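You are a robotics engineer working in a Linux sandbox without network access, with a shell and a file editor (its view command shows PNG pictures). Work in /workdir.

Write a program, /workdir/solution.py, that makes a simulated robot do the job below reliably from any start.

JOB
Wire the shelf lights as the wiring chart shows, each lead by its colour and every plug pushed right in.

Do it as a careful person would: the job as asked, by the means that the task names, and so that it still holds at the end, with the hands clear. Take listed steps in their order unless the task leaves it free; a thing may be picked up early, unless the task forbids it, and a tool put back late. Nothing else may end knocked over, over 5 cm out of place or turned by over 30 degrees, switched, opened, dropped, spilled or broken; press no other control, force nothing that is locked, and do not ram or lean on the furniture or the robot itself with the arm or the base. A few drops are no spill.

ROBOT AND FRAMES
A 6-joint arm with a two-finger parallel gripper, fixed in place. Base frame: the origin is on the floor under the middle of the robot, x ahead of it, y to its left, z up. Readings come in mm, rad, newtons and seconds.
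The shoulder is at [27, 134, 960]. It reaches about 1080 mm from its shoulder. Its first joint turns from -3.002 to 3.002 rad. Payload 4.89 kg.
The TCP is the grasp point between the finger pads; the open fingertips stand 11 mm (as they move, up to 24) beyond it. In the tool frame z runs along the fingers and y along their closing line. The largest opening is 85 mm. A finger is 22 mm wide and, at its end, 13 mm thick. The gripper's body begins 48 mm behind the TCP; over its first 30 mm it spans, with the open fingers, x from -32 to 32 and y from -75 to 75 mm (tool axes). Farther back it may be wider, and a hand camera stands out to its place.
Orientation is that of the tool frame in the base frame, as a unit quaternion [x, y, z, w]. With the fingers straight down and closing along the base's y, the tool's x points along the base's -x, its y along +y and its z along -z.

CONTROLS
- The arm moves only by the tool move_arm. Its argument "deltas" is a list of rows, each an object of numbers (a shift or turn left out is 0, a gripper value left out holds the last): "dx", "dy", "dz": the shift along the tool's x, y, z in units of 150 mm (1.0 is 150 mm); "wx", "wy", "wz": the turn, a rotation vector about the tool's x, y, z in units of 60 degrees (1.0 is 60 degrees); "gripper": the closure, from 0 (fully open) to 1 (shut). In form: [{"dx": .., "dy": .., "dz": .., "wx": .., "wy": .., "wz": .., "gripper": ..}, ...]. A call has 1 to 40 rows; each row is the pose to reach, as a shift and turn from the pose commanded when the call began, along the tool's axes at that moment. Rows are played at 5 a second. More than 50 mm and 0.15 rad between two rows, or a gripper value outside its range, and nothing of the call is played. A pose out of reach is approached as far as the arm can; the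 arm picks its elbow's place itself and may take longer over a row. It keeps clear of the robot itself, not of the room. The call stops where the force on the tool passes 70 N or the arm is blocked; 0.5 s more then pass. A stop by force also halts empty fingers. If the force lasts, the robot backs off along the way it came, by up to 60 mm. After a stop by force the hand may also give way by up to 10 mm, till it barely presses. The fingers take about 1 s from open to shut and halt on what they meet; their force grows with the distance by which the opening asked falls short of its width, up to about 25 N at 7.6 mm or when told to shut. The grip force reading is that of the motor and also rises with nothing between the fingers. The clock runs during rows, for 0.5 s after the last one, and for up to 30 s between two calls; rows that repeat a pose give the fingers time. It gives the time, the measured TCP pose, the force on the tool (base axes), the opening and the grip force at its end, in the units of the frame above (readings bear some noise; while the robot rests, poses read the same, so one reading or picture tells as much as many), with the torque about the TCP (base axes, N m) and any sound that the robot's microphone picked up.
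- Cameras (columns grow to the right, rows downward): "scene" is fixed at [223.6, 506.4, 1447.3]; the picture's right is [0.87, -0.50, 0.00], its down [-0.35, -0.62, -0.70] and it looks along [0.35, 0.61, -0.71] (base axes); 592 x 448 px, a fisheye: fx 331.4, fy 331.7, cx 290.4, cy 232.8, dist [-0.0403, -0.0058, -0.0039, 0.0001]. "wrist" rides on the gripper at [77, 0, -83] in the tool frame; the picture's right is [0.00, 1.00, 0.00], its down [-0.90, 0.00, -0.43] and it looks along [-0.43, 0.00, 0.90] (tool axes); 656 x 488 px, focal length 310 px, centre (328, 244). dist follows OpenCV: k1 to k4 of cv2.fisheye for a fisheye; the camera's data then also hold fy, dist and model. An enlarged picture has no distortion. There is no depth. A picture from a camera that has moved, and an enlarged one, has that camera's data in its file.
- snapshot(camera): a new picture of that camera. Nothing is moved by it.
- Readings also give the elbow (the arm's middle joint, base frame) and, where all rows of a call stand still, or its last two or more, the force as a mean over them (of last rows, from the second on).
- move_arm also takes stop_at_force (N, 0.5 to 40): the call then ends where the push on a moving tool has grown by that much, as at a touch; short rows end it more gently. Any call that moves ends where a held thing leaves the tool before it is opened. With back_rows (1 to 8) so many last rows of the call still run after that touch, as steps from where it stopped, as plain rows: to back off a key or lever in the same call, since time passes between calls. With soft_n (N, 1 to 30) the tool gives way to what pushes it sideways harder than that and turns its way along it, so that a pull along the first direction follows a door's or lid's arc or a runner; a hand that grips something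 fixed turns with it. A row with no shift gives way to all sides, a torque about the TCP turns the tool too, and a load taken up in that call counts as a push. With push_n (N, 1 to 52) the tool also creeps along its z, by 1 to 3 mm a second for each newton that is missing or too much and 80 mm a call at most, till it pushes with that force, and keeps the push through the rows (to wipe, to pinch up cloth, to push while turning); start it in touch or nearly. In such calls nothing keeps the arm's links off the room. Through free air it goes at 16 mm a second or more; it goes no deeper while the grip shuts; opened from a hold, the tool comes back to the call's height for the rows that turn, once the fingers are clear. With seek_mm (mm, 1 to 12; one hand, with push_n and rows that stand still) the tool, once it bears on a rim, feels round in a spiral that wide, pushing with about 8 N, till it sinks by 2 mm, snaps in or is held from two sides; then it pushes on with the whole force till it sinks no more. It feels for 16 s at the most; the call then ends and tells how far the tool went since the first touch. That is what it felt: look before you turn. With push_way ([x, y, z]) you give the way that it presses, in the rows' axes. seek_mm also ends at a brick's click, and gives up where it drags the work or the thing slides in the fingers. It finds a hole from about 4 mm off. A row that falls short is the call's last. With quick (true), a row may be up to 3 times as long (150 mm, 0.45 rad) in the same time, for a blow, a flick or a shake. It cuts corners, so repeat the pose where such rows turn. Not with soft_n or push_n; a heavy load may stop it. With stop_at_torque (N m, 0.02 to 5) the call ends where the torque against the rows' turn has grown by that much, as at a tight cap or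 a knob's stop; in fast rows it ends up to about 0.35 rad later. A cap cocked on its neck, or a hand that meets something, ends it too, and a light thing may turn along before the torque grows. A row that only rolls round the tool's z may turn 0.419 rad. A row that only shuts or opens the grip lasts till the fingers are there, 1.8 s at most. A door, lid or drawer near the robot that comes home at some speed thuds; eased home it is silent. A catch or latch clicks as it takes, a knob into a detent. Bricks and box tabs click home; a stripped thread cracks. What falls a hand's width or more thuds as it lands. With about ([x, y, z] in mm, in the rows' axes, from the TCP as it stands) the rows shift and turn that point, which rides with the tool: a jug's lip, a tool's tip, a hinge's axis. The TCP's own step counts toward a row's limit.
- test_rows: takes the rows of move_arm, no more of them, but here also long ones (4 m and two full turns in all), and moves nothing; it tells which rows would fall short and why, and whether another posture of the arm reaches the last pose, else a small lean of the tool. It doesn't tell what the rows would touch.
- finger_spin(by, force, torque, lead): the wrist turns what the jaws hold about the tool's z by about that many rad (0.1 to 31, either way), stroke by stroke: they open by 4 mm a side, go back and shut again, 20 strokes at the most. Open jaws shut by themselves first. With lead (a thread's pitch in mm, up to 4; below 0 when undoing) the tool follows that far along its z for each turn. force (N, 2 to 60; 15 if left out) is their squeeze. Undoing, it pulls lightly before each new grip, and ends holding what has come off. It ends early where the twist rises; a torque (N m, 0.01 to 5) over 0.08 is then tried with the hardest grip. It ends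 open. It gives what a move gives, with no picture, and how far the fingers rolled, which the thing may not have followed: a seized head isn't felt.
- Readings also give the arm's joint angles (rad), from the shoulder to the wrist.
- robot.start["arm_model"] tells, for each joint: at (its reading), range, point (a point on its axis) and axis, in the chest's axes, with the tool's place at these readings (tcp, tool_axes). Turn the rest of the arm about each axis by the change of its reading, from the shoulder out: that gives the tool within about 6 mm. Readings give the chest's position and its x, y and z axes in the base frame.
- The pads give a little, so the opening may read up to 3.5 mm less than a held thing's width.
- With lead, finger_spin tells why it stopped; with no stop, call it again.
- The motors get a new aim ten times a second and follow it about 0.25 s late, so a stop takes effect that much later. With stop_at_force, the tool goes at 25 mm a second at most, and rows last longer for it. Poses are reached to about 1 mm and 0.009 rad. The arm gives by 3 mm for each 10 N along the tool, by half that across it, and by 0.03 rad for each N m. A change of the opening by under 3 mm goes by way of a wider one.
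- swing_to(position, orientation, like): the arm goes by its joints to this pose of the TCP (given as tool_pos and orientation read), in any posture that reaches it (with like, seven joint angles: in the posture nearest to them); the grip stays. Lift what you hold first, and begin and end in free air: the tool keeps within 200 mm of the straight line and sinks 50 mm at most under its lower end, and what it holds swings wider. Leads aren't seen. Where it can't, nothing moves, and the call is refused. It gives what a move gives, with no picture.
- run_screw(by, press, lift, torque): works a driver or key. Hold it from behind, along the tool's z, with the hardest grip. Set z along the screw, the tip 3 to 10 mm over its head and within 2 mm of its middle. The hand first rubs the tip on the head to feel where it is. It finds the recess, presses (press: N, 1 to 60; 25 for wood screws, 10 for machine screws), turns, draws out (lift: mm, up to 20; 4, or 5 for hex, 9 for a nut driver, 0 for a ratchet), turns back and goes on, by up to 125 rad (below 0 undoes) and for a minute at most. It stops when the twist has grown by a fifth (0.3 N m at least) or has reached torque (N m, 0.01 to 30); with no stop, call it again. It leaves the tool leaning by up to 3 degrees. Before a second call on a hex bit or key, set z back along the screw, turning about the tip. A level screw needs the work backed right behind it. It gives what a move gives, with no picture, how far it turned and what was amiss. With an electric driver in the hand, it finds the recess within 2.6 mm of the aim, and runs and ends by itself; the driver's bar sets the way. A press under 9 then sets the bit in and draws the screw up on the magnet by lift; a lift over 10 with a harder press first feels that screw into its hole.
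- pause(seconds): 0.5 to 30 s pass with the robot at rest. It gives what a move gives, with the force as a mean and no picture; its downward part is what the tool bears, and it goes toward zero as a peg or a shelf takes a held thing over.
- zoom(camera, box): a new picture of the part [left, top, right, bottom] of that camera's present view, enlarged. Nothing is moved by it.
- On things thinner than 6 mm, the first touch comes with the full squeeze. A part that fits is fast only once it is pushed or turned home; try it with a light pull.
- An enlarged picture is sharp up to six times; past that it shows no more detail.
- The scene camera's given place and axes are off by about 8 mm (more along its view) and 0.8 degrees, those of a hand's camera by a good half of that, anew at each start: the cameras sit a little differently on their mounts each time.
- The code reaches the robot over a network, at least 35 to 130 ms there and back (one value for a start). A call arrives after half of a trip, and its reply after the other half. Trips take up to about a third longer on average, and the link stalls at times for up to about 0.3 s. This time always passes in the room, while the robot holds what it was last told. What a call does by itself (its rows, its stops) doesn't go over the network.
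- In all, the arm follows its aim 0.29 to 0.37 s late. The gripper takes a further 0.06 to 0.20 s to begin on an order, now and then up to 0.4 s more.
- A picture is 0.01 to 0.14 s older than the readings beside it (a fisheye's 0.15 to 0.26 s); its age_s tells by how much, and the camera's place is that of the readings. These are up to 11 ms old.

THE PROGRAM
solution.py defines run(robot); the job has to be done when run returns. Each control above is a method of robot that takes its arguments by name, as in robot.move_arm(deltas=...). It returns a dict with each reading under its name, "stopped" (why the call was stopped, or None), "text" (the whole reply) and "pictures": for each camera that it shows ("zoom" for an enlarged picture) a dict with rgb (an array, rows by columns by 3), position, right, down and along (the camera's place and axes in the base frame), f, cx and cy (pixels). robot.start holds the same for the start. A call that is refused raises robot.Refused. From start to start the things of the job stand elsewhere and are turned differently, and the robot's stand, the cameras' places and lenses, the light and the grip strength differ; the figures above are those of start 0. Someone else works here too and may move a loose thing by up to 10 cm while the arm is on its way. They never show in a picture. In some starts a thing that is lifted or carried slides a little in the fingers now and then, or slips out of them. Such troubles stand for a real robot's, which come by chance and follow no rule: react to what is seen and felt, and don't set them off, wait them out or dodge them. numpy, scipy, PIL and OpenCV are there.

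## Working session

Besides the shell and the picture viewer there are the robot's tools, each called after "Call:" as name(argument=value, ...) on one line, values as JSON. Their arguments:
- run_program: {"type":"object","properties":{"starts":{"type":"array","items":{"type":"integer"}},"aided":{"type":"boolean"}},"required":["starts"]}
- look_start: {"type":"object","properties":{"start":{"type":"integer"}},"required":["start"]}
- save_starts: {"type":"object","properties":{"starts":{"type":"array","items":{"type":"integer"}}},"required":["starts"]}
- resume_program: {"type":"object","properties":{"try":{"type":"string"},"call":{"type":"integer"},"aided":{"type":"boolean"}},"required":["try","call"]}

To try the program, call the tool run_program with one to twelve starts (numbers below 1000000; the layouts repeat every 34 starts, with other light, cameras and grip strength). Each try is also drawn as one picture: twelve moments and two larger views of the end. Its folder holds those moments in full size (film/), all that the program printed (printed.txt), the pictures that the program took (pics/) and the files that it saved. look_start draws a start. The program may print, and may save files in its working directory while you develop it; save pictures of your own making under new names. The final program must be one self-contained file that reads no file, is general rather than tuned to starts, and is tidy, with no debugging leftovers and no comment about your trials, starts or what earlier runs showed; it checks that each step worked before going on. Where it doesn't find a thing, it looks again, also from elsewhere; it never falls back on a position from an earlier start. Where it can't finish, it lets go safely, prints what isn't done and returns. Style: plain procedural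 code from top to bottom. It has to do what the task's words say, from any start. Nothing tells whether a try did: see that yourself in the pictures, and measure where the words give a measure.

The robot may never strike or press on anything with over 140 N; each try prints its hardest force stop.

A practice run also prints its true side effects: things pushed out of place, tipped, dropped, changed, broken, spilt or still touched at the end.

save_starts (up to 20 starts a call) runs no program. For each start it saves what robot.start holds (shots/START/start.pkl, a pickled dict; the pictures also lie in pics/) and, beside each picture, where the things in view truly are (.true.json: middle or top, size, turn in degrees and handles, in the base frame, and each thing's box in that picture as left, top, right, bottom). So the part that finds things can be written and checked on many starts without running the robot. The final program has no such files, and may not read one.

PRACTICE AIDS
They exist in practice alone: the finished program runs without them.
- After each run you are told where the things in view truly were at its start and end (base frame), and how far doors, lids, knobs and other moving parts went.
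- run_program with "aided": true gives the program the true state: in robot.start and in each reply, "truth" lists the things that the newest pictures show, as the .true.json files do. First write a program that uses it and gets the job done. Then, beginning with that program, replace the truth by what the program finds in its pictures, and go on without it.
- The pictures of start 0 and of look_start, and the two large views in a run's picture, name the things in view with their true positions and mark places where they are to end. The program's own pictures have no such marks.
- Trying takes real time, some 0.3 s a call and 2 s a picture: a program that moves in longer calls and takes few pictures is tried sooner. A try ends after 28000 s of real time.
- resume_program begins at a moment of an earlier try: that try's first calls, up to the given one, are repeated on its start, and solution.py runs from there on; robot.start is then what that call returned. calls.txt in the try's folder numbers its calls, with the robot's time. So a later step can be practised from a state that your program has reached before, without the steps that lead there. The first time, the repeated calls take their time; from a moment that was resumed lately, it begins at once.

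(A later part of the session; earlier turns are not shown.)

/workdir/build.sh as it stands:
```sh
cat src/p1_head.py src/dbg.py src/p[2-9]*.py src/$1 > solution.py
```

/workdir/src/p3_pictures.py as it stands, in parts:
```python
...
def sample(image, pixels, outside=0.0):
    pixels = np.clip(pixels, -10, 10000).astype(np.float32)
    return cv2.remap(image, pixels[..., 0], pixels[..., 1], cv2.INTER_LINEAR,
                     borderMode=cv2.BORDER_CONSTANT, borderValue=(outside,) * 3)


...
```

```bash
cd /workdir && for f in src/p4_rail.py src/p5_plugs.py; do echo "=== $f"; cat $f; done
```

```text
=== src/p4_rail.py
# ---------------------------------------------------------------- finding the rail

def guess_rail(s, view, heading):
    """Where a long grey row stands on wood: (score, origin, yaw) in the working frame."""
    wood = wood_hue(view.rgb)
    if wood is None:
        return 0.0, None, None
    is_wood = hue_classes(cv2.blur(view.rgb, (3, 3)), wood)["wood"]
    woodiness = np.where(is_wood, 1.0, -1.0).astype(np.float32) * clear_of_fingers(view)
    us, vs = np.arange(-1200.0, 1200.0, 6.0), np.arange(300.0, 1300.0, 6.0)
    # Strips as (height, u from, u to, v from, v to, weight): wood counts up, grey down.
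    strips = [(82, -80, 695, 6, 36, -0.25), (20, -80, 695, 0, 6, -0.15), (0, -80, 695, -45, -15, 0.25),
              (88, -80, 380, 60, 78, 0.15), (0, -140, -105, -6, 12, 0.1), (0, 720, 750, -6, 12, 0.1)]
    best = (0.0, None, None)
    for yaw in np.arange(heading - 70.0, heading + 70.0, 1.5):
        axes = turn(UP * np.radians(yaw))
        score = 0.0
        for h, u0, u1, v0, v1, weight in strips:
            seen = sample(woodiness, project(view, grid(us + (u0 + u1) / 2, vs + (v0 + v1) / 2, h) @ axes.T))
            score = score + weight * cv2.blur(seen, ((u1 - u0) // 6 | 1, (v1 - v0) // 6 | 1))
        row, column = np.unravel_index(np.argmax(score), score.shape)
        if score[row, column] > best[0]:
            best = (score[row, column], axes @ [us[column], vs[row], 0.0], yaw)
    return best


def match_sockets(view):
    """Slide the row of sockets over the picture: (sockets that fit, origin, yaw)."""
    grey = np.log(view.rgb.astype(np.float32).mean(-1) + 10.0)
    us, vs = np.arange(-170.0, 850.0), np.arange(-90.0, 91.0)
    centres = grid(us, vs, SOCKET_H)
    middle = sample(grey, project(view, centres), 9.0)
    darkness = {}
    for size in {socket[1:] for socket in SOCKETS.values()}:
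        rim = [sample(grey, project(view, centres + (a * (size[0] + 3.5), 0, b * (size[1] + 3.5))))
               for a in (-1, 0, 1) for b in (-1, 0, 1) if a or b]
        darkness[size] = cv2.dilate(np.clip(np.min(rim, axis=0) - middle, 0, 0.6), np.ones((2, 2)))
    best = (0.0, 0, None, None)
    for yaw in np.arange(-5.0, 5.0, 0.1):
        along = turn(UP * np.radians(yaw))[:, 0]
        parts = []
        for u, *size in SOCKETS.values():
            column, row = np.round((300.0, 0.0) + (u - 300.0) * along[:2] - (us[0], vs[0])).astype(int)
            parts.append(darkness[tuple(size)][row - 50:row + 51, column - 150:column + 151])
        total = np.sum(parts, axis=0)
        row, column = np.unravel_index(np.argmax(total), total.shape)
        if total[row, column] > best[0]:
            count = sum(part[row, column] > 0.15 for part in parts)
            best = (total[row, column], count, np.array([150.0 + column, row - 50.0, 0.0]) - 300.0 * along, yaw)
    return best[1:]


def find_hole(view, name, slack):
    """The pixel of an empty socket's middle, if it shows within slack mm of its place."""
    u, half_width, half_height = SOCKETS[name]
    pitch = 0.2
    across = np.arange(-half_width - slack - 2, half_width + slack + 2, pitch)
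    upward = np.arange(-half_height - slack - 2, half_height + slack + 2, pitch)
    points = grid(u + across, SOCKET_H + upward, 0.0)[..., [0, 2, 1]]
    pixels = project(view, points)
    grey = sample(view.rgb.astype(np.float32).mean(-1), pixels, -1000.0)
    bright, dark = np.percentile(grey, 70), grey.min()
    if dark < 0 or dark > 0.7 * bright:
        return None
    labels, count = ndimage.label(grey < (bright + dark) / 2)
    expected = half_width * half_height * (4.0 if half_width > half_height else np.pi)
    for k in range(1, count + 1):
        blob = labels == k
        extent = np.ptp(points[blob], axis=0)[[0, 2]]
        if (0.65 < blob.sum() * pitch ** 2 / expected < 1.4
                and np.all(np.abs(extent - (2 * half_width, 2 * half_height)) < 1.8)
                and not (blob[[0, -1]].any() or blob[:, [0, -1]].any())):
            weight = np.clip((bright - grey) / (bright - dark) * 2.0 - 0.5, 0, 1)
            weight *= ndimage.binary_dilation(blob, iterations=4)
            return project(view, np.tensordot(weight, points, 2) / weight.sum())
    return None


def adjust_rail(s, pictures, slack):
    """Fit the rail's place and the camera's mount to the holes in all the pictures."""
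    sightings = []
    for picture in pictures:
        view = view_of(s, picture)
        holes = {name: find_hole(view, name, slack) for name in SOCKETS}
        holes = {name: pixel for name, pixel in holes.items() if pixel is not None}
        if holes:
            sightings.append((picture, np.array([(SOCKETS[name][0], 0.0, SOCKET_H) for name in holes]),
                              np.array(list(holes.values()))))
    if sum(len(pixels) for _, _, pixels in sightings) < 3:
        return 0, np.inf

    def misses(x):
        axes = turn(UP * np.radians(x[3]))
        errors = [(project(view_of(s, picture, x[4:]), x[:3] + points @ axes.T) - pixels).ravel()
                  for picture, points, pixels in sightings]
        return np.concatenate(errors + [[(s.origin[2] + x[2] - TABLE_Z) * 0.03], x[4:7] * 0.06, x[7:] * 30.0])

    fit = least_squares(misses, np.r_[np.zeros(4), s.mount], loss="soft_l1", f_scale=0.4, x_scale="jac")
    s.mount = fit.x[4:]
    set_frame(s, s.origin + s.axes @ fit.x[:3], s.yaw + fit.x[3])
    errors = np.linalg.norm(fit.fun[:-7].reshape(-1, 2), axis=1)
    return len(errors), np.median(errors)


def find_rail(s):
    """Look round for the rail, then make its frame the working frame."""
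    for heading in (-45.0, -15.0, -75.0, -40.0, 20.0, -110.0):
        go(s, np.r_[s.pose[:2], max(s.pose[2], 350.0), s.pose[3:]], opening=85, rest=0)
        set_frame(s, (s.shoulder[0], s.shoulder[1], TABLE_Z), 0.0)
        move(s, np.r_[450.0 * ahead(heading) + 480.0 * UP, heading, 10.0], rest=2)
        score, origin, yaw = guess_rail(s, look(s), heading)
        log("guess", heading, score, origin, yaw)
        if score < 0.5:
            continue
        set_frame(s, s.origin + origin, yaw)
        go(s, looking_pose(s, np.array([290.0, 0.0, SOCKET_H]), 350.0, 0.0, 38.0), rest=2)
        view = look(s)
        count, origin, yaw = match_sockets(view)
        log("match", count, origin, yaw)
        if count >= 7:
            set_frame(s, s.origin + s.axes @ origin, s.yaw + yaw)
            return view.picture
    raise Trouble("the rail of devices was not found")


def calibrate(s, first_picture):
    """See the sockets from many sides, to pin down both the rail and the camera's mount."""
    pictures = [first_picture]
    adjust_rail(s, pictures, 5.0)
    sights = [(520, 190, -20, 25), (400, 190, -35, 30), (300, 180, 0, 22), (300, 200, 0, 62),
              (260, 190, 35, 30), (90, 180, 20, 25), (120, 190, -25, 45)]
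    for attempt in range(2):
        for u, distance, heading, slope in sights:
            pose = looking_pose(s, np.array([u, 0.0, SOCKET_H]), distance + 15 * attempt, heading, slope)
            if reach_left(s, pose) > 0:
                go(s, pose, rest=2)
                pictures.append(look(s).picture)
                adjust_rail(s, pictures, 5.0)
        count, error = adjust_rail(s, pictures, 2.0)
        log("calibrated", count, error, s.origin, s.yaw, s.mount)
        if count >= 22 and error < 0.8:
            return
    raise Trouble("the sockets could not be measured")


=== src/p5_plugs.py
# ---------------------------------------------------------------- seeing plugs
# A plug's pose is its body's middle and its axes (right, ahead to the pin, up).

def plug_at(centre, heading):
    return SimpleNamespace(centre=np.array(centre, float), axes=turn(UP * np.radians(heading)))


def plug_shape(colour):
    """Points on the rounded body and on the cable's sleeve, in the plug's own axes."""
    half = np.array([PLUGS[colour].width / 2, BODY / 2, THICK / 2]) - ROUNDING
    a, b = np.meshgrid(np.linspace(0, np.pi / 2, 5), np.linspace(0, np.pi / 2, 5))
    bulge = ROUNDING * np.dstack([np.cos(a) * np.cos(b), np.sin(a) * np.cos(b), np.sin(b)]).reshape(-1, 3)
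    body = np.vstack([(half + bulge) * (x, y, z) for x in (-1, 1) for y in (-1, 1) for z in (-1, 1)])
    ring = np.linspace(0, 2 * np.pi, 28, endpoint=False)
    sleeve = np.vstack([np.column_stack([r * np.cos(ring), np.full(28, y), r * np.sin(ring)])
                        for y, r in SLEEVE])
    return body, sleeve


def silhouette(view, colour, plug, spacing=1.0):
    """Points of the plug (own axes) on its outline in the view, and the outward normals."""
    parts = []
    for points in plug_shape(colour):
        pixels = project(view, plug.centre + points @ plug.axes.T).astype(np.float32)
        order = cv2.convexHull(pixels, returnPoints=False).ravel()
        parts.append((points[order], pixels[order]))
    scale = view.f / np.linalg.norm(plug.centre - view.place)
    found, normals = [], []
    for (points, pixels), (_, other) in zip(parts, parts[::-1]):
        sides = np.roll(pixels, -1, axis=0) - pixels
        lengths = np.linalg.norm(sides, axis=1) + 1e-9
        ends = np.cumsum(lengths)
        for at in np.arange(0.0, ends[-1], spacing * scale):
            k = np.searchsorted(ends, at)
            share = 1.0 - (ends[k] - at) / lengths[k]
            point = points[k] + share * (points[(k + 1) % len(points)] - points[k])
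            pixel = tuple(map(float, pixels[k] + share * sides[k]))
            if point[1] > SLEEVE[1][0] + 0.3 and cv2.pointPolygonTest(other, pixel, True) < -0.6 * scale:
                found.append(point)
                normals.append(np.array([sides[k, 1], -sides[k, 0]]) / lengths[k])
    return np.array(found), np.array(normals), scale


def lead_mask(s, rgb, colour):
    """From 0 to 1: how much each pixel looks like a lead of this colour."""
    hue, light = hue_and_light(cv2.GaussianBlur(rgb, (0, 0), 0.6))
    own = "grey" if colour == "black" else colour
    distances = {name: np.linalg.norm(hue - s.wood - np.float32(h), axis=-1) for name, h in HUES.items()}
    lead = np.min([d for name, d in distances.items() if name != own], axis=0) - distances[own]
    mask = np.clip(0.5 + lead / 0.3, 0, 1)
    if colour == "black":
        wood = distances["wood"] < 0.2
        level = np.median(light[wood]) if wood.mean() > 0.03 else np.percentile(light, 70)
        mask *= np.clip(0.5 + (level - 0.1 - light) / 0.2, 0, 1)
    return mask.astype(np.float32)


def edges_near(view, mask, pixels, normals, reach, scale):
    """Along each normal, the offset in pixels to where the plug ends, and whether it does."""
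    side = int(max(2, round(0.9 * scale)))
    offsets = np.arange(-int(reach) - side - 2, int(reach) + side + 3)
    lines = pixels[:, None] + offsets[None, :, None] * normals[:, None]
    inside = sample(mask, lines, 0.5)
    step = ndimage.correlate1d(inside, np.r_[np.ones(side), 0, -np.ones(side)] / side, axis=1)
    step[:, np.abs(offsets) > reach] = -1.0
    best = np.argmax(step - 0.15 * np.abs(offsets) / reach, axis=1)
    colours = np.sqrt(sample(view.rgb.astype(np.float32), lines))
    slope = np.linalg.norm(np.gradient(colours, axis=1), axis=2) ** 2
    slope *= np.abs(offsets[None] - offsets[best, None]) <= min(side, 2)
    return slope @ offsets / (slope.sum(1) + 1e-6), step[np.arange(len(best)), best] > 0.5


def fit_plug(s, views, colour, guess, spread, reaches=(5.0, 3.0, 1.5, 0.8, 0.6), hidden=None):
    """Fit the plug's outline to the views. spread is the doubt in the guess (3 x mm, 3 x deg).

    Returns the pose, with .seen (the outline's share that fits) and .error (mm).
    """
    masks = [lead_mask(s, view.rgb, colour) for view in views]

    def posed(x):
        return SimpleNamespace(centre=guess.centre + guess.axes @ x[:3],
                               axes=guess.axes @ turn(np.radians(x[3:])))

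    def misses(x):
        plug = posed(x)
        return np.concatenate([((project(view, plug.centre + points @ plug.axes.T) - edges) * normals).sum(1) / scale
                               for view, points, normals, edges, scale in matches] + [0.3 * x / spread])

    x = np.zeros(6)
    for reach in reaches:
        plug, matches, total = posed(x), [], 0
        for view, mask in zip(views, masks):
            points, normals, scale = silhouette(view, colour, plug)
            pixels = project(view, plug.centre + points @ plug.axes.T)
            offsets, good = edges_near(view, mask, pixels, normals, max(2.0, reach * scale), scale)
            shown = np.ones(len(points), bool)
            if hidden is not None:
                shown = sample(hidden, pixels + 0.5 * scale * normals) < 0.5
            good &= shown
            total += shown.sum()
            matches.append((view, points[good], normals[good], (pixels + offsets[:, None] * normals)[good], scale))
        fit = least_squares(misses, x, loss="cauchy", f_scale=reach / 2, max_nfev=12)
        x = fit.x
    plug, errors = posed(x), np.abs(fit.fun[:-6])
    plug.seen = (errors < max(0.4, reaches[-1] / 2)).sum() / max(total, 1)
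    plug.error = np.median(errors) if len(errors) else np.inf
    log_fit(views, matches, plug, colour)
    return plug


def find_plugs(s, view, colour, h=LYING_H):
    """All that looks like a loose plug of this colour in the view, each with a .score."""
    mask = lead_mask(s, view.rgb, colour)
    shown = clear_of_fingers(view) if view.f < 400 else np.ones_like(mask)
    for name in s.seated:
        cover(shown, view, box_corners((SOCKETS[name][0], -20.0, SOCKET_H), (11.0, 22.0, 9.0)), 0.0)
    us, vs = np.arange(-260.0, 900.0), np.arange(-420.0, 0.0)
    above = sample(mask * shown, project(view, grid(us, vs, h))) > 0.5
    if colour == "black":
        above &= (vs[:, None] > s.table_edge) & (vs[:, None] < -9) & (us < s.table_end)
    depth = ndimage.distance_transform_edt(ndimage.binary_closing(above, iterations=1))
    labels, count = ndimage.label(depth > 4.5)
    plugs = []
    for k in range(1, count + 1):
        rows, columns = np.nonzero(labels == k)
        if len(rows) < 12 or len(rows) > 1500 or depth[rows, columns].max() > 18:
            continue
        middle = np.array([us[columns].mean(), vs[rows].mean(), h])
        best = None
        for heading in np.arange(-180.0, 180.0, 10.0):
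            plug = plug_at(middle, heading)
            points, normals, scale = silhouette(view, colour, plug, 2.5)
            pixels = project(view, middle + points @ plug.axes.T)
            probes = project(view, middle + np.outer([-20, -25, -29, 21, 25, 29], plug.axes[:, 1]))
            shifts = grid(np.arange(-9.0, 9.1, 1.5), np.arange(-9.0, 9.1, 1.5), 0.0).reshape(-1, 3)
            moved = (project(view, middle + shifts) - project(view, middle))[:, None]
            gap = max(1.3, 1.8 * scale) * normals
            score = (0.7 * (sample(mask, pixels - gap + moved) - sample(mask, pixels + gap + moved, 0.5)).mean(1)
                     + sample(mask, probes + moved) @ np.repeat([0.1, -0.1], 3))
            if best is None or score.max() > best.score:
                best = plug_at(middle + shifts[np.argmax(score)], heading)
                best.score = score.max()
        plugs.append(best)
    return plugs
```

```bash
cd /workdir && for f in src/p6_survey.py src/p7_hand.py src/p8_plugging.py src/p9_state.py src/t2.py off.py; do echo "=== $f"; cat $f; done
```

```text
=== src/p6_survey.py
# ---------------------------------------------------------------- surveying the table

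def seated_plug(name):
    return plug_at((SOCKETS[name][0], -BODY / 2, SOCKET_H), 0.0)


def pose_over(s, target, distance, headings=(0.0,), slopes=(75, 68, 61, 54, 47, 40)):
    """The steepest view of the target that the arm can take up, or None."""
    for slope in slopes:
        for heading in headings:
            pose = looking_pose(s, np.array(target, float), distance, heading, slope)
            if reach_left(s, pose) > 0 and room_left(pose, 85.0) > 8:
                return pose
    return None


def travel(s, pose, opening=None, rest=2):
    """Take the empty hand to the pose, keeping above the devices and the leads."""
    h = max(min(s.pose[2], pose[2]), 135.0)
    way = [np.r_[s.pose[:2], h, s.pose[3:]]] if s.pose[2] < h else []
    way += [np.r_[pose[:2], h, pose[3:]]] if pose[2] < h else []
    go(s, *way, pose, opening=opening, rest=rest)


def measure_table(s, views):
    """Find the table's front edge and its right end from where the wood stops."""
    us, vs = np.arange(0.0, 1000.0, 2.0), np.arange(-400.0, -20.0, 2.0)
    wood = np.max([sample(hue_classes(view.rgb, s.wood)["wood"].astype(np.float32), project(view, grid(us, vs, 0.0)))
                   for view in views], axis=0)
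    s.table_edge = vs[np.argmax(np.cumsum(0.5 - wood[:, :350].mean(1)))]
    s.table_end = us[np.argmax(np.cumsum(wood[(vs > s.table_edge + 10) & (vs < -50)].mean(0) - 0.5))]
    log("table", s.table_edge, s.table_end)


def survey(s, stations=(90.0, 540.0)):
    """Look over the table: keep s.seated true to what is seen, and list the loose plugs."""
    views = []
    for u in sorted(stations, key=lambda u: abs(u - s.pose[0])):
        travel(s, pose_over(s, (u, -95.0, 0.0), 390.0, (0.0, -15.0, -30.0)), opening=85)
        views.append(look(s))
    if s.wood is None:
        s.wood = wood_hue(np.vstack([view.rgb[:290] for view in views]))
        measure_table(s, views)
    s.views = views
    for name, colour in list(s.seated.items()):
        points = seated_plug(name).centre + grid([-3.0, 0.0, 3.0], [-12.0, -6.0, 0.0, 6.0], 5.0)
        view = min(views, key=lambda view: abs(view.place[0] - SOCKETS[name][0]))
        share = sample(lead_mask(s, view.rgb, colour), project(view, points)).mean()
        if share < 0.5:
            log("LOST from", name, share)
            del s.seated[name]
    s.loose = {}
    for colour, names in CHART.items():
        wanted = sum(name not in s.seated for name in names)
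        found = []
        for view in views if wanted else []:
            for plug in find_plugs(s, view, colour):
                plug.rank = plug.score - abs(plug.centre[0] - view.place[0]) / 2000.0
                found.append(plug)
        plugs = []
        for plug in sorted(found, key=lambda plug: -plug.rank):
            if plug.score > 0.4 and all(np.linalg.norm(plug.centre - other.centre) > 14 for other in plugs):
                plugs.append(plug)
        s.loose[colour] = sorted(plugs[:wanted], key=lambda plug: plug.centre[0])
        if wanted:
            log("  loose", colour, [(p.centre[:2].round().tolist(), round(heading_of(p.axes[:, 1])), round(float(p.score), 2)) for p in plugs])
    log_map(s, views)


=== src/p7_hand.py
# ---------------------------------------------------------------- taking hold of a plug

def room_left(pose, opening):
    """The gap in mm between the hand and the devices, the chart and the goods at the left."""
    half = opening / 2
    boxes = [((0, 0, 5), (11, half + 13, 19)), ((0, 0, -31), (19, min(half + 38, 75), 17)),
             ((0, 0, -75), (34, 75, 27)), ((0, 0, -195), (48, 48, 95)), ((78, 0, -96), (27, 24, 23))]
    cube = np.stack(np.meshgrid(*[np.linspace(-1, 1, 5)] * 3), axis=-1).reshape(-1, 3)
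    points = np.vstack([np.add(middle, cube * size) for middle, size in boxes])
    u, v, h = (pose[:3] + points @ hand_axes(pose[3], pose[4]).T).T
    beside = np.maximum(RAIL_ENDS[0] - u, u - RAIL_ENDS[1])
    return min(np.max([beside, -v, h - RAIL_TOP], axis=0).min(), np.max([beside, -8 - v, h - 9], axis=0).min(),
               np.maximum(135 - v, h - 360).min(), np.maximum(u + 185, h - 215).min(), h[-len(cube):].min() - 8)


def grip_pose(plug, heading, tilt, along=0.0, clearance=1.0):
    """The hand round the plug, with its lowest edge this far above the plug's underside."""
    axes = hand_axes(heading, tilt)
    tips = plug.centre + along * ahead(heading)
    tips[2] = max(0.0, plug.centre[2] - LYING_H) + clearance + 11.0 * abs(np.sin(np.radians(tilt)))
    return np.r_[tips - FINGERTIP * axes[:, 2], heading, tilt]


def hold_pose(held, centre, heading):
    """The hand pose that puts the held plug level at this place."""
    return np.r_[np.array(centre) - hand_axes(heading, held.tilt) @ held.offset, heading, held.tilt]


def held_plug(s):
    """Where the held plug is now."""
    level = s.hand @ hand_axes(0.0, s.held.tilt).T
    return SimpleNamespace(centre=s.tcp + s.hand @ s.held.offset, axes=level)


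def note_hold(s, colour, plug):
    pitch = np.degrees(np.arcsin(plug.axes[2, 1]))
    s.held = SimpleNamespace(colour=colour, offset=s.hand.T @ (plug.centre - s.tcp),
                             tilt=measured_pose(s, s.pose[3])[4] - pitch)


def see_held(s):
    """Measure how the plug sits in the fingers. Returns False if it isn't there."""
    colour, expected = s.held.colour, held_plug(s)
    if abs(s.width - PLUGS[colour].width) > 3.3:
        return False
    view = look_closely(s, expected.centre, 24.0)
    hidden = np.zeros(view.rgb.shape[:2], np.float32)
    half = PLUGS[colour].width / 2
    for side in (-1, 1):
        thick = 7.0 if colour == "black" else 0.3
        finger = box_corners((0, side * (half + thick - 0.3), 5.0), (11.3, thick, 19.3))
        cover(hidden, view, s.tcp + finger @ s.hand.T)
    plug = fit_plug(s, [view], colour, expected, np.array([0.7, 3.0, 3.0, 6.0, 0.3, 0.3]),
                    (3.0, 2.0, 1.2, 0.7, 0.6), hidden)
    log("  held", desc(plug), "shift", (plug.centre - expected.centre) @ expected.axes, "w", s.width)
    if plug.seen < 0.5:
        return False
    note_hold(s, colour, plug)
    return True


def see_loose(s, colour, rough):
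    """Look at a loose plug from nearby. Returns its pose and the view, or None."""
    heading = heading_of(rough.axes[:, 1])
    pose = pose_over(s, rough.centre, 210.0, (np.clip(heading, -90, 90), np.clip(heading, -45, 45), 0.0, -30.0))
    if pose is None:
        return None
    travel(s, pose, opening=85)
    view = look_closely(s, rough.centre, 50.0)
    near = [plug for plug in find_plugs(s, view, colour)
            if plug.score > 0.4 and np.linalg.norm(plug.centre - rough.centre) < 30]
    if not near:
        return None
    plug = min(near, key=lambda plug: np.linalg.norm(plug.centre - rough.centre))
    plug = fit_plug(s, [view], colour, plug, np.array([4.0, 4.0, 1.0, 4.0, 3.0, 10.0]))
    log("  near", desc(plug))
    return plug, view


def pick_up(s, colour, rough, socket):
    """Take the plug so that it can go into the socket. Returns whether it is held."""
    seen = see_loose(s, colour, rough)
    if seen is None:
        return False
    plug, first_view = seen
    heading = heading_of(plug.axes[:, 1])
    width = PLUGS[colour].width
    for tilt in (25.0, 30.0, 35.0, 39.0, 21.0):
        pose = grip_pose(plug, heading, tilt)
        at_socket = grip_pose(seated_plug(socket), 0.0, tilt)
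        if min(reach_left(s, pose), reach_left(s, at_socket)) > 0 and room_left(pose, width + 12) > 3:
            break
    else:
        raise Trouble("no grip for the %s plug" % colour)
    travel(s, pose + (0, 0, 32, 0, 0), opening=width + 12)
    view = look_closely(s, plug.centre, 30.0)
    plug = fit_plug(s, [first_view, view], colour, plug, np.array([4.0, 4.0, 4.0, 10.0, 10.0, 10.0]))
    log("  over", desc(plug), "tilt", tilt)
    if plug.seen < 0.4:
        return False
    heading += wrap(heading_of(plug.axes[:, 1]) - heading)
    pose = grip_pose(plug, heading, tilt)
    go(s, pose + (0, 0, 17, 0, 0), rest=0)
    landed = move(s, pose, step=6.0, stop_at_force=5.0)
    log("  down", landed, s.tcp - pose[:3], s.force)
    go(s, s.pose, opening=0)
    axes = turn(UP * np.radians(heading)) @ turn([np.arcsin(plug.axes[2, 1]), 0, 0])
    centre = plug.centre - s.hand[:, 1] * (s.hand[:, 1] @ (plug.centre - s.tcp))
    note_hold(s, colour, SimpleNamespace(centre=centre, axes=axes))
    log("  shut", s.width, s.force)
    return abs(s.width - width) < 2.0


def let_go(s):
    """Open a little and draw the fingers off along their own length."""
    width = s.width
    s.held = None
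    go(s, s.pose, opening=max(width, 15.0) + 9.0)
    go(s, s.pose + np.r_[-30.0 * hand_axes(*s.pose[3:])[:, 2], 0, 0], rest=0)


=== src/p8_plugging.py
# ---------------------------------------------------------------- plugging in

CARRY_H, LANE_V, STAND_OFF = 66.0, -110.0, -80.0


def carry(s, socket, tethered):
    """Bring the held plug in front of its socket, with the rest of the lead trailing."""
    start, heading = held_plug(s).centre, s.pose[3]
    u = SOCKETS[socket][0]
    back = start - 15.0 * ahead(heading) * tethered
    way = [(np.r_[back[:2], 30.0], heading)]
    side = np.sign(u - start[0])
    turned = np.array([start[0] + side * min(abs(u - start[0]), 60.0), LANE_V, CARRY_H])
    way += [(turned, 0.0), ((u, LANE_V, CARRY_H), 0.0), ((u, STAND_OFF, SOCKET_H + 8.0), 0.0)]
    return move(s, *[hold_pose(s.held, centre, heading) for centre, heading in way], step=25.0, rest=2)


def push_in(s, socket, shift=(0.0, 0.0)):
    """Push the held plug at the socket till it goes no farther. Returns the gap left."""
    pin = PLUGS[s.held.colour].pin
    target = seated_plug(socket).centre + (shift[0], 0.0, shift[1])
    pose = hold_pose(s.held, target - (0.0, pin + 3.0, 0.0), 0.0)
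    go(s, pose - (0, 10, 0, 0, 0), pose, step=25.0, rest=3)
    miss = held_plug(s).centre - target
    log("  before", miss, s.force)
    pose[[0, 2]] -= np.where(np.abs(miss[[0, 2]]) > 0.5, 0.7 * miss[[0, 2]], 0.0)
    push, advance = 0.0, 7.0
    for _ in range(10):
        pose[1] += advance
        moved = move(s, pose, step=2.5, rest=3)
        push, gap = -s.force[1], target[1] - held_plug(s).centre[1]
        log("  push", advance, held_plug(s).centre - target, s.force, s.reply.get("heard"), s.halt)
        if not moved or push > 18.0 or gap < -3.0:
            break
        advance = np.clip((23.0 - push) / 3.3, 1.5, 5.0)
    for _ in range(3):
        if push < 4.0:
            break
        go(s, s.pose - (0, min((push - 1.0) / 3.6, 5.0), 0, 0, 0), step=2.5, rest=3)
        push = -s.force[1]
    log("  eased", held_plug(s).centre - target, s.force)
    return gap


def plug_in(s, colour, rough, socket):
    """Take this loose plug to the socket. Returns whether it went right in."""
    tethered = any(name in s.seated for name in CHART[colour])
    log("PLUG", colour, rough.centre, "->", socket, s.reply["time"])
    if not pick_up(s, colour, rough, socket):
        if s.held:
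            let_go(s)
        return False
    carried = carry(s, socket, tethered)
    log("  carried", carried, s.halt, s.force, s.width)
    for attempt in range(3):
        if not see_held(s):
            break
        if push_in(s, socket) < 2.5:
            s.seated[socket] = colour
            let_go(s)
            return True
        go(s, hold_pose(s.held, (SOCKETS[socket][0], -45.0, SOCKET_H), 0.0),
           hold_pose(s.held, (SOCKETS[socket][0], STAND_OFF, SOCKET_H + 8.0), 0.0), step=15.0, rest=2)
    go(s, hold_pose(s.held, (SOCKETS[socket][0], LANE_V, 14.0), 0.0), step=15.0)
    let_go(s)
    return False


def next_plug(s):
    for colour in sorted(ORDER, key=lambda colour: -sum(name in s.seated for name in CHART[colour])):
        free, plugs = [name for name in CHART[colour] if name not in s.seated], s.loose[colour]
        if not free or len(plugs) < len(free):
            continue
        if len(free) == 1:
            return colour, plugs[0], free[0]
        leftward = np.mean([plug.centre[0] for plug in plugs]) > np.mean([SOCKETS[name][0] for name in free])
        k = 0 if leftward else 1
        return colour, plugs[k], free[k]
    return None


ORDER = ("red", "black", "blue", "yellow", "green")


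=== src/p9_state.py
def begin(robot):
    start = robot.start
    s = SimpleNamespace(robot=robot, origin=np.array([0.0, 0.0, TABLE_Z]), yaw=0.0, axes=np.eye(3),
                        mount=np.zeros(6), wrist=start["pictures"]["wrist"], seated={}, held=None, wood=None)
    s.shoulder = np.add(start["chest position"], start["arm_model"]["point"][0])
    take_reading(s, start)
    s.pose = measured_pose(s, -90.0)
    s.aim = (s.origin + s.tcp, s.hand)
    return s


=== src/t2.py
def run(robot):
    s = begin(robot)
    calibrate(s, find_rail(s))
    pickle.dump(dict(origin=s.origin,yaw=s.yaw,mount=s.mount),open('state.pkl','wb'))
    try:
        for _ in range(14):
            survey(s)
            job = next_plug(s)
            if job is None: break
            plug_in(s, *job)
    except Trouble as e:
        log("TROUBLE", e)
        survey(s)
    print(len(s.seated))
=== off.py
import glob,sys,json
from mont import mont
src=''.join(open(f).read() for f in ['src/p1_head.py','src/dbg.py']+sorted(glob.glob('src/p[2-9]*.py')))
_n=__name__; __name__='offline'; exec(compile(src,'sol','exec')); __name__=_n
def fake(origin,yaw,mount,start=0):
    class Rb: pass
    Rb.start=pickle.load(open(f'/workdir/shots/{start%34}/start.pkl','rb'))
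    s=begin(Rb); s.mount=np.array(mount); set_frame(s,origin,yaw); s.table_edge=-250; s.table_end=800
    return s
def loadpic(f):
    d=json.load(open(f[:-4]+'.json')); d={k:(np.array(v) if isinstance(v,list) else v) for k,v in d.items()}
    d['rgb']=cv2.imread(f)[...,::-1].copy(); return d
```

```bash
cd /workdir && python - <<'E'
import re
p='src/p5_plugs.py'; t=open(p).read()
t=t.replace("""    if colour == "black":
        above &= (vs[:, None] > s.table_edge) & (vs[:, None] < -9) & (us < s.table_end)
""","""    above &= (us < s.table_end) & (vs[:, None] > s.table_edge - 20)
    if colour == "black":
        above &= (vs[:, None] > s.table_edge) & (vs[:, None] < -9)
""")
open(p,'w').write(t)
E
sh build.sh t2.py; python -c "import ast;ast.parse(open('solution.py').read())"
```

```text
(no output)
```

Call:
run_program(starts=[0])

```text
start 0: the program crashed; ended at 56 s after 32 calls; force stops 0; side effects: sl red lead a is still touched; picture: runs/010_start0/film.png
truly, at the start (base frame, mm): red lead middle [224.0, 592.0, 743.0]; red plug middle [150.0, 699.0, 747.0], turned -3.0 degrees; red plug middle [310.0, 690.0, 747.0], turned -3.0 degrees; black lead middle [500.0, 495.0, 740.0]; black plug middle [479.0, 614.0, 748.0], turned -23.0 degrees; black plug middle [600.0, 561.0, 747.0], turned -23.0 degrees; blue lead middle [-26.0, 542.0, 743.0]; blue plug middle [-84.0, 635.0, 747.0], turned 2.0 degrees; blue plug middle [26.0, 640.0, 747.0], turned 2.0 degrees; yellow lead middle [95.0, 540.0, 743.0]; yellow plug middle [104.0, 639.0, 747.0], turned -29.0 degrees; yellow plug middle [175.0, 600.0, 747.0], turned -29.0 degrees; green lead middle [481.0, 590.0, 743.0]; green plug middle [434.0, 677.0, 747.0], turned 5.0 degrees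; green plug middle [514.0, 683.0, 747.0], turned 5.0 degrees
truly, at the end (base frame, mm): red lead middle [153.0, 593.0, 752.0]; red plug middle [34.0, 668.0, 791.0], turned 0.0 degrees; red plug middle [298.0, 687.0, 747.0], turned -34.0 degrees; black lead middle [500.0, 495.0, 740.0]; black plug middle [479.0, 614.0, 748.0], turned -23.0 degrees; black plug middle [600.0, 561.0, 747.0], turned -23.0 degrees; blue lead middle [-26.0, 542.0, 743.0]; blue plug middle [-84.0, 635.0, 747.0], turned 2.0 degrees; blue plug middle [26.0, 640.0, 747.0], turned 2.0 degrees; yellow lead middle [91.0, 540.0, 743.0]; yellow plug middle [104.0, 639.0, 747.0], turned -29.0 degrees; yellow plug middle [172.0, 597.0, 747.0], turned -34.0 degrees; green lead middle [481.0, 590.0, 743.0]; green plug middle [434.0, 677.0, 747.0], turned 5.0 degrees; green plug middle [514.0, 683.0, 747.0], turned 5.0 degrees; energy row ticket middle [-215.0, 558.0, 769.0], turned 0.0 degrees
Traceback (most recent call last):
  File "solution.py", line 914, in run
    plug_in(s, *job)
    ~~~~~~~^^^^^^^^^
  File "solution.py", line 865, in plug_in
    if not see_held(s):
           ~~~~~~~~^^^
  File "solution.py", line 741, in see_held
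    plug = fit_plug(s, [view], colour, expected, np.array([0.7, 3.0, 3.0, 6.0, 0.3, 0.3]),
  File "solution.py", line 571, in fit_plug
    good &= shown
ValueError: non-broadcastable output operand with shape (69,) doesn't match the broadcast shape (69,69)
```

```bash
cd /workdir && python - <<'E'
p='src/p3_pictures.py'; t=open(p).read()
t=t.replace("""    return cv2.remap(image, pixels[..., 0], pixels[..., 1], cv2.INTER_LINEAR,
                     borderMode=cv2.BORDER_CONSTANT, borderValue=(outside,) * 3)
""","""    values = cv2.remap(image, pixels[..., 0], pixels[..., 1], cv2.INTER_LINEAR,
                       borderMode=cv2.BORDER_CONSTANT, borderValue=(outside,) * 3)
    return values.reshape(pixels.shape[:-1] + image.shape[2:])
""")
open(p,'w').write(t)
E
sh build.sh t2.py; cat runs/010_start0/log.txt; ls runs/010_start0 runs/010_start0/pics
```

```text
guess -45.00 0.69 [-18.44 737.87   0.  ] 0.50
match 10 [-7.97 13.19  0.  ] -0.80
calibrated 51 0.12 [ 35.62 747.74 739.78] -0.00 [ 0.55 -0.6  -0.57  0.   -0.    0.01]
table -250.00 834.00
  loose red [([116.0, -49.0], 0, 0.96), ([275.0, -57.0], 0, 0.97)]
  loose black [([564.0, -187.0], -20, 0.85), ([442.0, -134.0], -20, 0.77)]
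  loose blue [([-9.0, -108.0], 0, 0.88), ([-119.0, -112.0], 0, 0.91)]
  loose yellow [([70.0, -109.0], -30, 0.98), ([139.0, -149.0], -30, 0.94)]
  loose green [([479.0, -65.0], 10, 0.83), ([400.0, -70.0], 0, 0.91)]
SURVEY 1 fits so far 0
PLUG red [115.69 -49.04   8.3 ] -> sign IN 37.70
  near c=[115.46 -48.31   7.23] hd=-3.2 pitch=-0.3 roll=-0.3 seen=1.00 err=0.03 sc=-1.00
  over c=[115.44 -48.67   8.65] hd=-3.2 pitch=-1.0 roll=-0.3 seen=1.00 err=0.05 sc=-1.00 tilt 25.00
  down True [-0.3  -0.03 -0.13] [-0.2 -0.1 -0.7]
  shut 14.70 [-0.2  1.1 -0.5]
  carried True None [-0.24  0.26 -0.34] 14.70
runs/010_start0:
calls.txt
film
film.png
fit001.jpg
fit002.jpg
log.txt
map01.jpg
pics
printed.txt
solution.py
state.pkl

runs/010_start0/pics:
000_scene.json
000_scene.png
000_wrist.json
000_wrist.png
003_wrist.json
003_wrist.png
006_wrist.json
006_wrist.png
008_wrist.json
008_wrist.png
011_wrist.json
011_wrist.png
013_wrist.json
013_wrist.png
016_wrist.json
016_wrist.png
018_wrist.json
018_wrist.png
021_wrist.json
021_wrist.png
023_wrist.json
023_wrist.png
026_wrist.json
026_wrist.png
028_wrist.json
028_wrist.png
031_zoom.json
031_zoom.png
033_zoom.json
033_zoom.png
039_zoom.json
039_zoom.png
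```

Call:
run_program(starts=[0])

```text
start 0: the program ran to its end; ended at 489 s after 283 calls; force stops 0; side effects: none; picture: runs/011_start0/film.png
truly, at the start (base frame, mm): red lead middle [224.0, 592.0, 743.0]; red plug middle [150.0, 699.0, 747.0], turned -3.0 degrees; red plug middle [310.0, 690.0, 747.0], turned -3.0 degrees; black lead middle [500.0, 495.0, 740.0]; black plug middle [479.0, 614.0, 748.0], turned -23.0 degrees; black plug middle [600.0, 561.0, 747.0], turned -23.0 degrees; blue lead middle [-26.0, 542.0, 743.0]; blue plug middle [-84.0, 635.0, 747.0], turned 2.0 degrees; blue plug middle [26.0, 640.0, 747.0], turned 2.0 degrees; yellow lead middle [95.0, 540.0, 743.0]; yellow plug middle [104.0, 639.0, 747.0], turned -29.0 degrees; yellow plug middle [175.0, 600.0, 747.0], turned -29.0 degrees; green lead middle [481.0, 590.0, 743.0]; green plug middle [434.0, 677.0, 747.0], turned 5.0 degrees; green plug middle [514.0, 683.0, 747.0], turned 5.0 degrees
truly, at the end (base frame, mm): red lead middle [156.0, 645.0, 763.0]; red plug middle [35.0, 733.0, 784.0], turned 0.0 degrees; red plug middle [278.0, 733.0, 784.0], turned -1.0 degrees; black lead middle [220.0, 646.0, 774.0]; black plug middle [103.0, 734.0, 784.0], turned 1.0 degrees; black plug middle [316.0, 735.0, 784.0], turned 0.0 degrees; blue lead middle [302.0, 648.0, 772.0]; blue plug middle [195.0, 731.0, 784.0], turned 13.0 degrees; blue plug middle [354.0, 732.0, 784.0], turned 0.0 degrees; yellow lead middle [414.0, 647.0, 766.0]; yellow plug middle [392.0, 733.0, 784.0], turned 0.0 degrees; yellow plug middle [457.0, 733.0, 784.0], turned 0.0 degrees; green lead middle [585.0, 644.0, 770.0]; green plug middle [553.0, 733.0, 784.0],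 turned 0.0 degrees; green plug middle [617.0, 733.0, 784.0], turned 0.0 degrees; pomelo tea bottle middle [-238.0, 640.0, 827.0], turned -105.0 degrees
10
```

```bash
cd /workdir && grep -v "loose" runs/011_start0/log.txt | cut -c1-170
```

```text
guess -45.00 0.69 [-18.44 737.87   0.  ] 0.50
match 10 [-7.97 13.19  0.  ] -0.80
calibrated 51 0.14 [ 35.61 747.75 739.7 ] -0.01 [ 0.6  -0.69 -0.52  0.   -0.    0.01]
table -250.00 834.00
SURVEY 1 fits so far 0
PLUG red [115.62 -47.93   8.3 ] -> sign IN 40.30
  near c=[115.43 -48.35   7.22] hd=-3.3 pitch=-0.3 roll=-0.2 seen=1.00 err=0.03 sc=-1.00
  over c=[115.42 -48.74   8.71] hd=-3.2 pitch=-1.0 roll=-0.2 seen=1.00 err=0.06 sc=-1.00 tilt 25.00
  down True [-0.35 -0.47  0.29] [-0.2 -0.1 -0.7]
  shut 15.10 [-0.2  1.1 -0.6]
  carried True None [-0.17  0.6  -0.67] 15.10
  held c=[ -0.14 -78.13  50.25] hd=-0.2 pitch=2.2 roll=-0.1 seen=1.00 err=0.07 sc=-1.00 shift [ 0.69  2.38 -1.23] w 15.10
  before [  0.23 -13.51  -1.  ] [ 0.06  0.54 -0.34]
  push 7.00 [ 0.03 -7.03  0.03] [-0.11 -0.3  -2.38] None None
  push 5.00 [-0.1  -2.73 -0.27] [-0.82 -7.19 -4.44] None None
  push 4.79 [ 0.17  1.94 -0.53] [-0.17 -7.86 -3.04] snap None
  push 4.59 [ 0.13  2.25 -0.39] [  0.24 -19.28  -0.21] None None
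  eased [ 0.21  2.25 -0.66] [-0.24 -1.49 -3.72]
SURVEY 2 fits so far 3
PLUG red [258.29 -63.21   8.3 ] -> driver SIGN 80.00
  near c=[258.57 -62.73   7.08] hd=-37.1 pitch=-0.9 roll=0.3 seen=1.00 err=0.02 sc=-1.00
  over c=[258.33 -63.02   8.49] hd=-37.1 pitch=-0.5 roll=0.4 seen=1.00 err=0.06 sc=-1.00 tilt 25.00
  down True [-0.22 -0.41  0.71] [0.3 0.  0.1]
  shut 14.80 [ 0.8  0.5 -0.4]
  carried True None [-0.17  0.44 -0.49] 15.20
  held c=[242.97 -78.6   51.91] hd=0.1 pitch=1.1 roll=0.1 seen=1.00 err=0.05 sc=-1.00 shift [ 0.39  1.32 -0.67] w 15.20
  before [  0.63 -13.39  -0.15] [-0.27  0.3  -0.26]
  push 7.00 [-0.41 -6.55 -0.74] [ 1.05 -1.69 -0.07] None None
  push 5.00 [-0.55 -3.22 -0.48] [ 1.62 -7.37 -2.18] None None
  push 4.74 [-0.46  0.98 -0.58] [ 1.21 -7.77 -2.24] snap None
  push 4.62 [-0.29  1.7  -0.33] [  0.3  -18.99  -0.92] None None
  eased [-0.29  1.59 -0.52] [ 2.99 -1.78 -2.92]
SURVEY 3 fits so far 6
PLUG black [ 442.11 -133.97    8.3 ] -> sensor OUT 118.30
  near c=[ 443.77 -134.46    4.49] hd=-23.0 pitch=2.6 roll=-0.3 seen=0.91 err=0.05 sc=-1.00
  over c=[ 443.29 -135.84    9.  ] hd=-23.2 pitch=-3.0 roll=1.0 seen=0.93 err=0.13 sc=-1.00 tilt 25.00
  down True [-0.09 -0.13  0.5 ] [ 0.9 -0.1  0.4]
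  shut 15.20 [-0.3  0.9  0.1]
  carried True None [ 0.19  0.54 -0.32] 15.20
  held c=[ 68.44 -80.16  54.21] hd=-0.1 pitch=-0.4 roll=-0.2 seen=0.25 err=0.06 sc=-1.00 shift [ 0.59 -0.66  0.63] w 15.20
SURVEY 4 fits so far 9
PLUG black [  67.47 -102.26    8.3 ] -> sensor OUT 146.40
  near c=[  68.96 -106.29   20.59] hd=-0.1 pitch=1.7 roll=-0.1 seen=0.99 err=0.03 sc=-1.00
  over c=[  68.88 -107.08   22.65] hd=-0.0 pitch=1.4 roll=-0.9 seen=0.88 err=0.08 sc=-1.00 tilt 25.00
  down True [-0.18 -1.02 -0.15] [ 0.1 -0.1  0.1]
  shut 14.90 [-0.2 -0.4  1.4]
  carried True None [ 0.07  0.37 -0.42] 14.90
  held c=[ 68.05 -78.97  52.84] hd=0.1 pitch=-4.7 roll=-0.1 seen=0.77 err=0.05 sc=-1.00 shift [0.49 0.84 1.38] w 14.90
  before [  0.11 -16.65  -0.52] [ 0.35  0.45 -0.08]
  push 7.00 [  0.06 -10.25  -1.02] [-0.6  -1.7  -1.68] None None
  push 5.00 [-0.17 -6.61 -0.76] [ 0.39 -2.92 -3.82] None None
  push 5.00 [-0.12 -3.78 -0.81] [  0.42 -11.87  -1.26] None None
  push 3.37 [-0.02  0.02 -0.61] [  0.45 -10.67  -1.12] snap None
  push 3.74 [-0.02  0.12 -0.35] [  1.1  -22.54   0.75] None None
  eased [ 0.03 -0.01 -0.66] [ 0.31 -0.93 -3.23]
SURVEY 5 fits so far 12
PLUG black [ 289.99 -216.24    8.3 ] -> driver SENSOR 186.80
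  near c=[ 290.08 -216.09    4.27] hd=-86.0 pitch=2.1 roll=0.3 seen=0.95 err=0.03 sc=-1.00
  over c=[ 289.23 -216.      7.42] hd=-85.8 pitch=2.0 roll=-0.6 seen=0.87 err=0.10 sc=-1.00 tilt 25.00
  down True [-0.2   0.12  0.3 ] [ 1.2  0.1 -0.9]
  shut 15.20 [-0.3  0.2  0.6]
  carried True None [-0.07  0.08 -0.19] 14.60
  held c=[281.81 -78.83  52.89] hd=-0.2 pitch=0.2 roll=0.0 seen=0.55 err=0.11 sc=-1.00 shift [0.97 0.83 0.89] w 14.60
  before [ -0.83 -17.16  -0.13] [ 0.01  0.45 -0.19]
  push 7.00 [  0.77 -10.36  -0.53] [ 0.06 -1.02 -0.06] None None
  push 5.00 [ 0.26 -5.56  0.87] [-1.46 -2.86  1.79] None None
  push 5.00 [ 0.13 -2.64  0.93] [-1.96 -8.2   3.18] None None
  push 4.48 [0.26 2.   0.79] [ -2.36 -11.34   3.22] snap None
  push 3.53 [0.41 2.51 0.85] [ -2.66 -17.74   3.96] None None
  push 1.59 [0.44 2.65 0.72] [ -4.26 -22.6    4.18] None None
  eased [0.3  2.64 0.27] [-0.77 -1.14  1.93]
SURVEY 6 fits so far 15
PLUG blue [  -9.4 -106.9    8.3] -> driver PRICE 230.00
  near c=[  -8.94 -107.52    7.48] hd=2.1 pitch=0.4 roll=0.2 seen=1.00 err=0.02 sc=-1.00
  over c=[  -8.93 -107.78    8.5 ] hd=2.1 pitch=-1.0 roll=0.3 seen=1.00 err=0.05 sc=-1.00 tilt 25.00
  down True [ 0.96 -0.54 -0.1 ] [-0.1 -0.2  0.4]
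  shut 18.00 [ 1.2 -0.4 -0.1]
  carried True None [ 0.1   0.67 -0.05] 18.00
  held c=[319.68 -77.84  51.86] hd=0.1 pitch=3.6 roll=0.2 seen=1.00 err=0.04 sc=-1.00 shift [ 0.73  1.8  -0.6 ] w 18.00
  before [ -0.18 -11.74   0.26] [-0.09 -0.12 -0.16]
  push 7.00 [ 0.03 -6.26 -0.3 ] [ 0.07 -2.01 -1.48] None None
  push 5.00 [ 0.43 -2.31 -0.33] [ -0.33 -10.14  -0.3 ] None None
  push 3.90 [ 0.3   1.51 -0.52] [ -0.4  -10.34   0.89] snap None
  push 3.84 [ 0.26  1.5  -0.43] [ -2.22 -22.86   2.12] None None
  eased [ 0.26  1.53 -0.65] [ 0.32 -1.3  -0.5 ]
SURVEY 7 fits so far 18
PLUG blue [  41.1  -156.48    8.3 ] -> price display DATA 268.80
  near c=[  41.51 -156.27    8.19] hd=88.2 pitch=-0.2 roll=-0.2 seen=1.00 err=0.03 sc=-1.00
  over c=[  41.71 -156.42    9.02] hd=88.4 pitch=-3.1 roll=-1.0 seen=0.99 err=0.11 sc=-1.00 tilt 25.00
  down True [ 0.26 -0.64 -0.22] [ 1.1 -0.2  0.8]
  shut 18.20 [0.3 0.  0. ]
  carried True None [ 0.06  0.46 -0.29] 18.20
  held c=[155.15 -82.37  51.48] hd=0.0 pitch=1.2 roll=-0.2 seen=1.00 err=0.07 sc=-1.00 shift [ 0.8  -2.68 -1.1 ] w 18.20
  before [ -0.26 -12.37  -0.39] [ 0.18  0.49 -0.15]
  push 7.00 [ 0.01 -6.26 -0.43] [ 0.01 -2.82 -2.58] None None
  push 5.00 [ 0.29 -2.94 -0.16] [-1.1  -9.66 -1.39] None None
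  push 4.04 [ 0.64  1.03 -0.58] [ -1.03 -10.23  -1.9 ] snap None
  push 3.87 [ 0.5   1.09 -0.44] [ -0.53 -23.09   0.41] None None
  eased [ 0.43  1.04 -0.73] [ 0.87 -2.44 -2.85]
SURVEY 8 fits so far 21
PLUG yellow [ 163.9  -110.27    8.3 ] -> bar A IN 308.80
  near c=[ 163.81 -109.04    7.85] hd=-10.2 pitch=0.2 roll=-0.2 seen=0.81 err=0.03 sc=-1.00
  over c=[ 163.76 -109.3     8.85] hd=-10.2 pitch=-0.4 roll=-0.2 seen=0.83 err=0.07 sc=-1.00 tilt 25.00
  down False [-0.06  0.45  4.85] [-0.3 -0.   2.8]
  shut 14.80 [ 0.  -0.5  3.6]
  carried True None [ 0.46  0.33 -0.2 ] 15.00
  held c=[422.77 -78.46  50.85] hd=-0.2 pitch=0.4 roll=-0.1 seen=0.95 err=0.05 sc=-1.00 shift [ 0.55  1.37 -1.33] w 15.00
  before [  0.14 -13.65   0.07] [0.1  0.13 0.09]
  push 7.00 [ 0.19 -6.81 -0.72] [-0.34 -1.51  0.29] None None
  push 5.00 [ 0.18 -3.24 -0.56] [-1.36 -8.27  0.09] None None
  push 4.46 [ 0.08  1.06 -0.56] [-0.34 -8.24 -0.41] snap None
  push 4.47 [ 0.06  0.99 -0.27] [ -3.5  -22.06   1.47] None None
  eased [ 0.05  1.   -0.59] [ 0.07 -1.53 -0.87]
SURVEY 9 fits so far 24
PLUG yellow [ 253.27 -132.67    8.3 ] -> driver LIGHTS 346.00
  near c=[ 250.47 -132.47    8.16] hd=46.2 pitch=-0.1 roll=-0.8 seen=0.73 err=0.04 sc=-1.00
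  over c=[ 250.51 -132.6     8.48] hd=46.1 pitch=-0.7 roll=-0.3 seen=0.73 err=0.07 sc=-1.00 tilt 25.00
  down False [-0.42  1.3  12.92] [-0.   0.4  1.1]
  shut 0.30 [0.4 0.3 1.2]
SURVEY 10 fits so far 26
PLUG yellow [ 251.53 -122.17    8.3 ] -> driver LIGHTS 366.30
  near c=[ 250.19 -121.32    8.26] hd=71.3 pitch=0.6 roll=0.3 seen=0.90 err=0.03 sc=-1.00
  over c=[ 250.21 -121.54    8.51] hd=71.4 pitch=-0.5 roll=-1.0 seen=0.90 err=0.14 sc=-1.00 tilt 25.00
  down False [0.88 1.06 9.99] [ 0.  -0.9  0.6]
  shut 15.70 [-0.4  1.1  1.6]
  carried True None [-0.36  0.12 -0.34] 15.30
  held c=[356.44 -75.45  52.51] hd=5.5 pitch=-10.3 roll=-0.1 seen=0.79 err=0.14 sc=-1.00 shift [-1.09  5.25 -0.63] w 15.30
  before [  0.78 -13.61   0.01] [ 0.04  0.15 -0.25]
  push 7.00 [-1.02 -6.01 -0.09] [-0.31  0.26 -0.42] None None
  push 5.00 [-0.22 -4.97 -0.08] [ -1.89 -12.74   1.34] None None
  push 3.11 [-0.51 -4.7  -0.56] [ -2.34 -21.     0.8 ] None None
  eased [-0.73 -5.1  -0.95] [-1.18 -3.53  0.08]
  held c=[357.   -81.94  52.42] hd=4.2 pitch=9.7 roll=0.3 seen=0.70 err=0.09 sc=-1.00 shift [ 0.32 -3.1  -0.15] w 15.30
  before [  0.04 -13.29  -0.08] [ 0.07  0.18 -0.25]
  push 7.00 [ 0.28 -6.63 -0.14] [ 0.66 -2.55 -0.04] None None
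  push 5.00 [ 0.24 -3.56 -0.1 ] [-0.71 -8.91  2.16] None None
  push 4.27 [ 0.29  0.6  -0.22] [-0.21 -8.88  0.92] snap None
  push 4.28 [-0.65  0.81 -0.09] [ -2.45 -20.13   3.36] None None
  eased [-0.55  1.11  0.22] [-1.91 -0.02  0.36]
SURVEY 11 fits so far 30
PLUG green [468.48 -76.32   8.3 ] -> bar B IN 417.10
  near c=[469.68 -75.51   6.48] hd=-28.3 pitch=-1.3 roll=-0.1 seen=0.99 err=0.03 sc=-1.00
  over c=[469.23 -75.88   8.26] hd=-28.3 pitch=-1.0 roll=0.5 seen=1.00 err=0.11 sc=-1.00 tilt 25.00
  down True [-0.02  0.41  0.8 ] [-0.   0.7  0.4]
  shut 14.70 [-0.5  0.3  0.3]
  carried True None [ 0.27  0.63 -0.05] 14.70
  held c=[582.54 -78.3   53.13] hd=-0.2 pitch=1.2 roll=0.2 seen=1.00 err=0.08 sc=-1.00 shift [ 0.96  1.08 -0.21] w 14.70
  before [ -0.59 -13.68   0.2 ] [ 0.01  0.37 -0.34]
  push 7.00 [ 0.46 -6.39 -0.  ] [-1.27 -2.2  -0.49] None None
  push 5.00 [ 0.43 -3.47 -0.15] [-2.82 -7.43  0.91] None None
  push 4.72 [ 0.5   1.1  -0.16] [-3.19 -7.94  0.9 ] snap None
  push 4.56 [ 0.44  1.7  -0.23] [ -6.17 -20.29   1.53] None None
  eased [ 0.44  1.69 -0.42] [-2.3  -2.86  0.28]
SURVEY 12 fits so far 33
PLUG green [ 437.51 -100.63    8.3 ] -> bar A OUT 453.20
  near c=[436.85 -99.89   6.63] hd=47.2 pitch=0.1 roll=-0.1 seen=1.00 err=0.03 sc=-1.00
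  over c=[ 437.23 -100.22    8.45] hd=47.2 pitch=-1.1 roll=-0.1 seen=0.99 err=0.07 sc=-1.00 tilt 25.00
  down True [-0.47  0.21 -0.45] [-0.1 -0.5  0.3]
  shut 15.30 [ 0.3  0.2 -0.2]
  carried True None [ 0.49  0.85 -0.07] 15.30
  held c=[518.52 -77.46  52.1 ] hd=0.2 pitch=1.7 roll=0.2 seen=1.00 err=0.07 sc=-1.00 shift [ 0.72  1.94 -0.15] w 15.30
  before [ -0.1  -12.34   0.75] [ 0.14  0.23 -0.18]
  push 7.00 [ 0.17 -6.77 -0.27] [-0.5  -1.37  0.11] None None
  push 5.00 [ 0.16 -3.62 -0.1 ] [-1.03 -7.02  1.42] None None
  push 4.84 [ 0.3   1.48 -0.1 ] [-2.79 -8.15  0.62] snap None
  push 4.50 [0.38 1.54 0.02] [ -4.86 -19.89   2.48] None None
  eased [ 0.29  1.56 -0.25] [ 0.14 -0.57 -0.14]
SURVEY 13 fits so far 36
```

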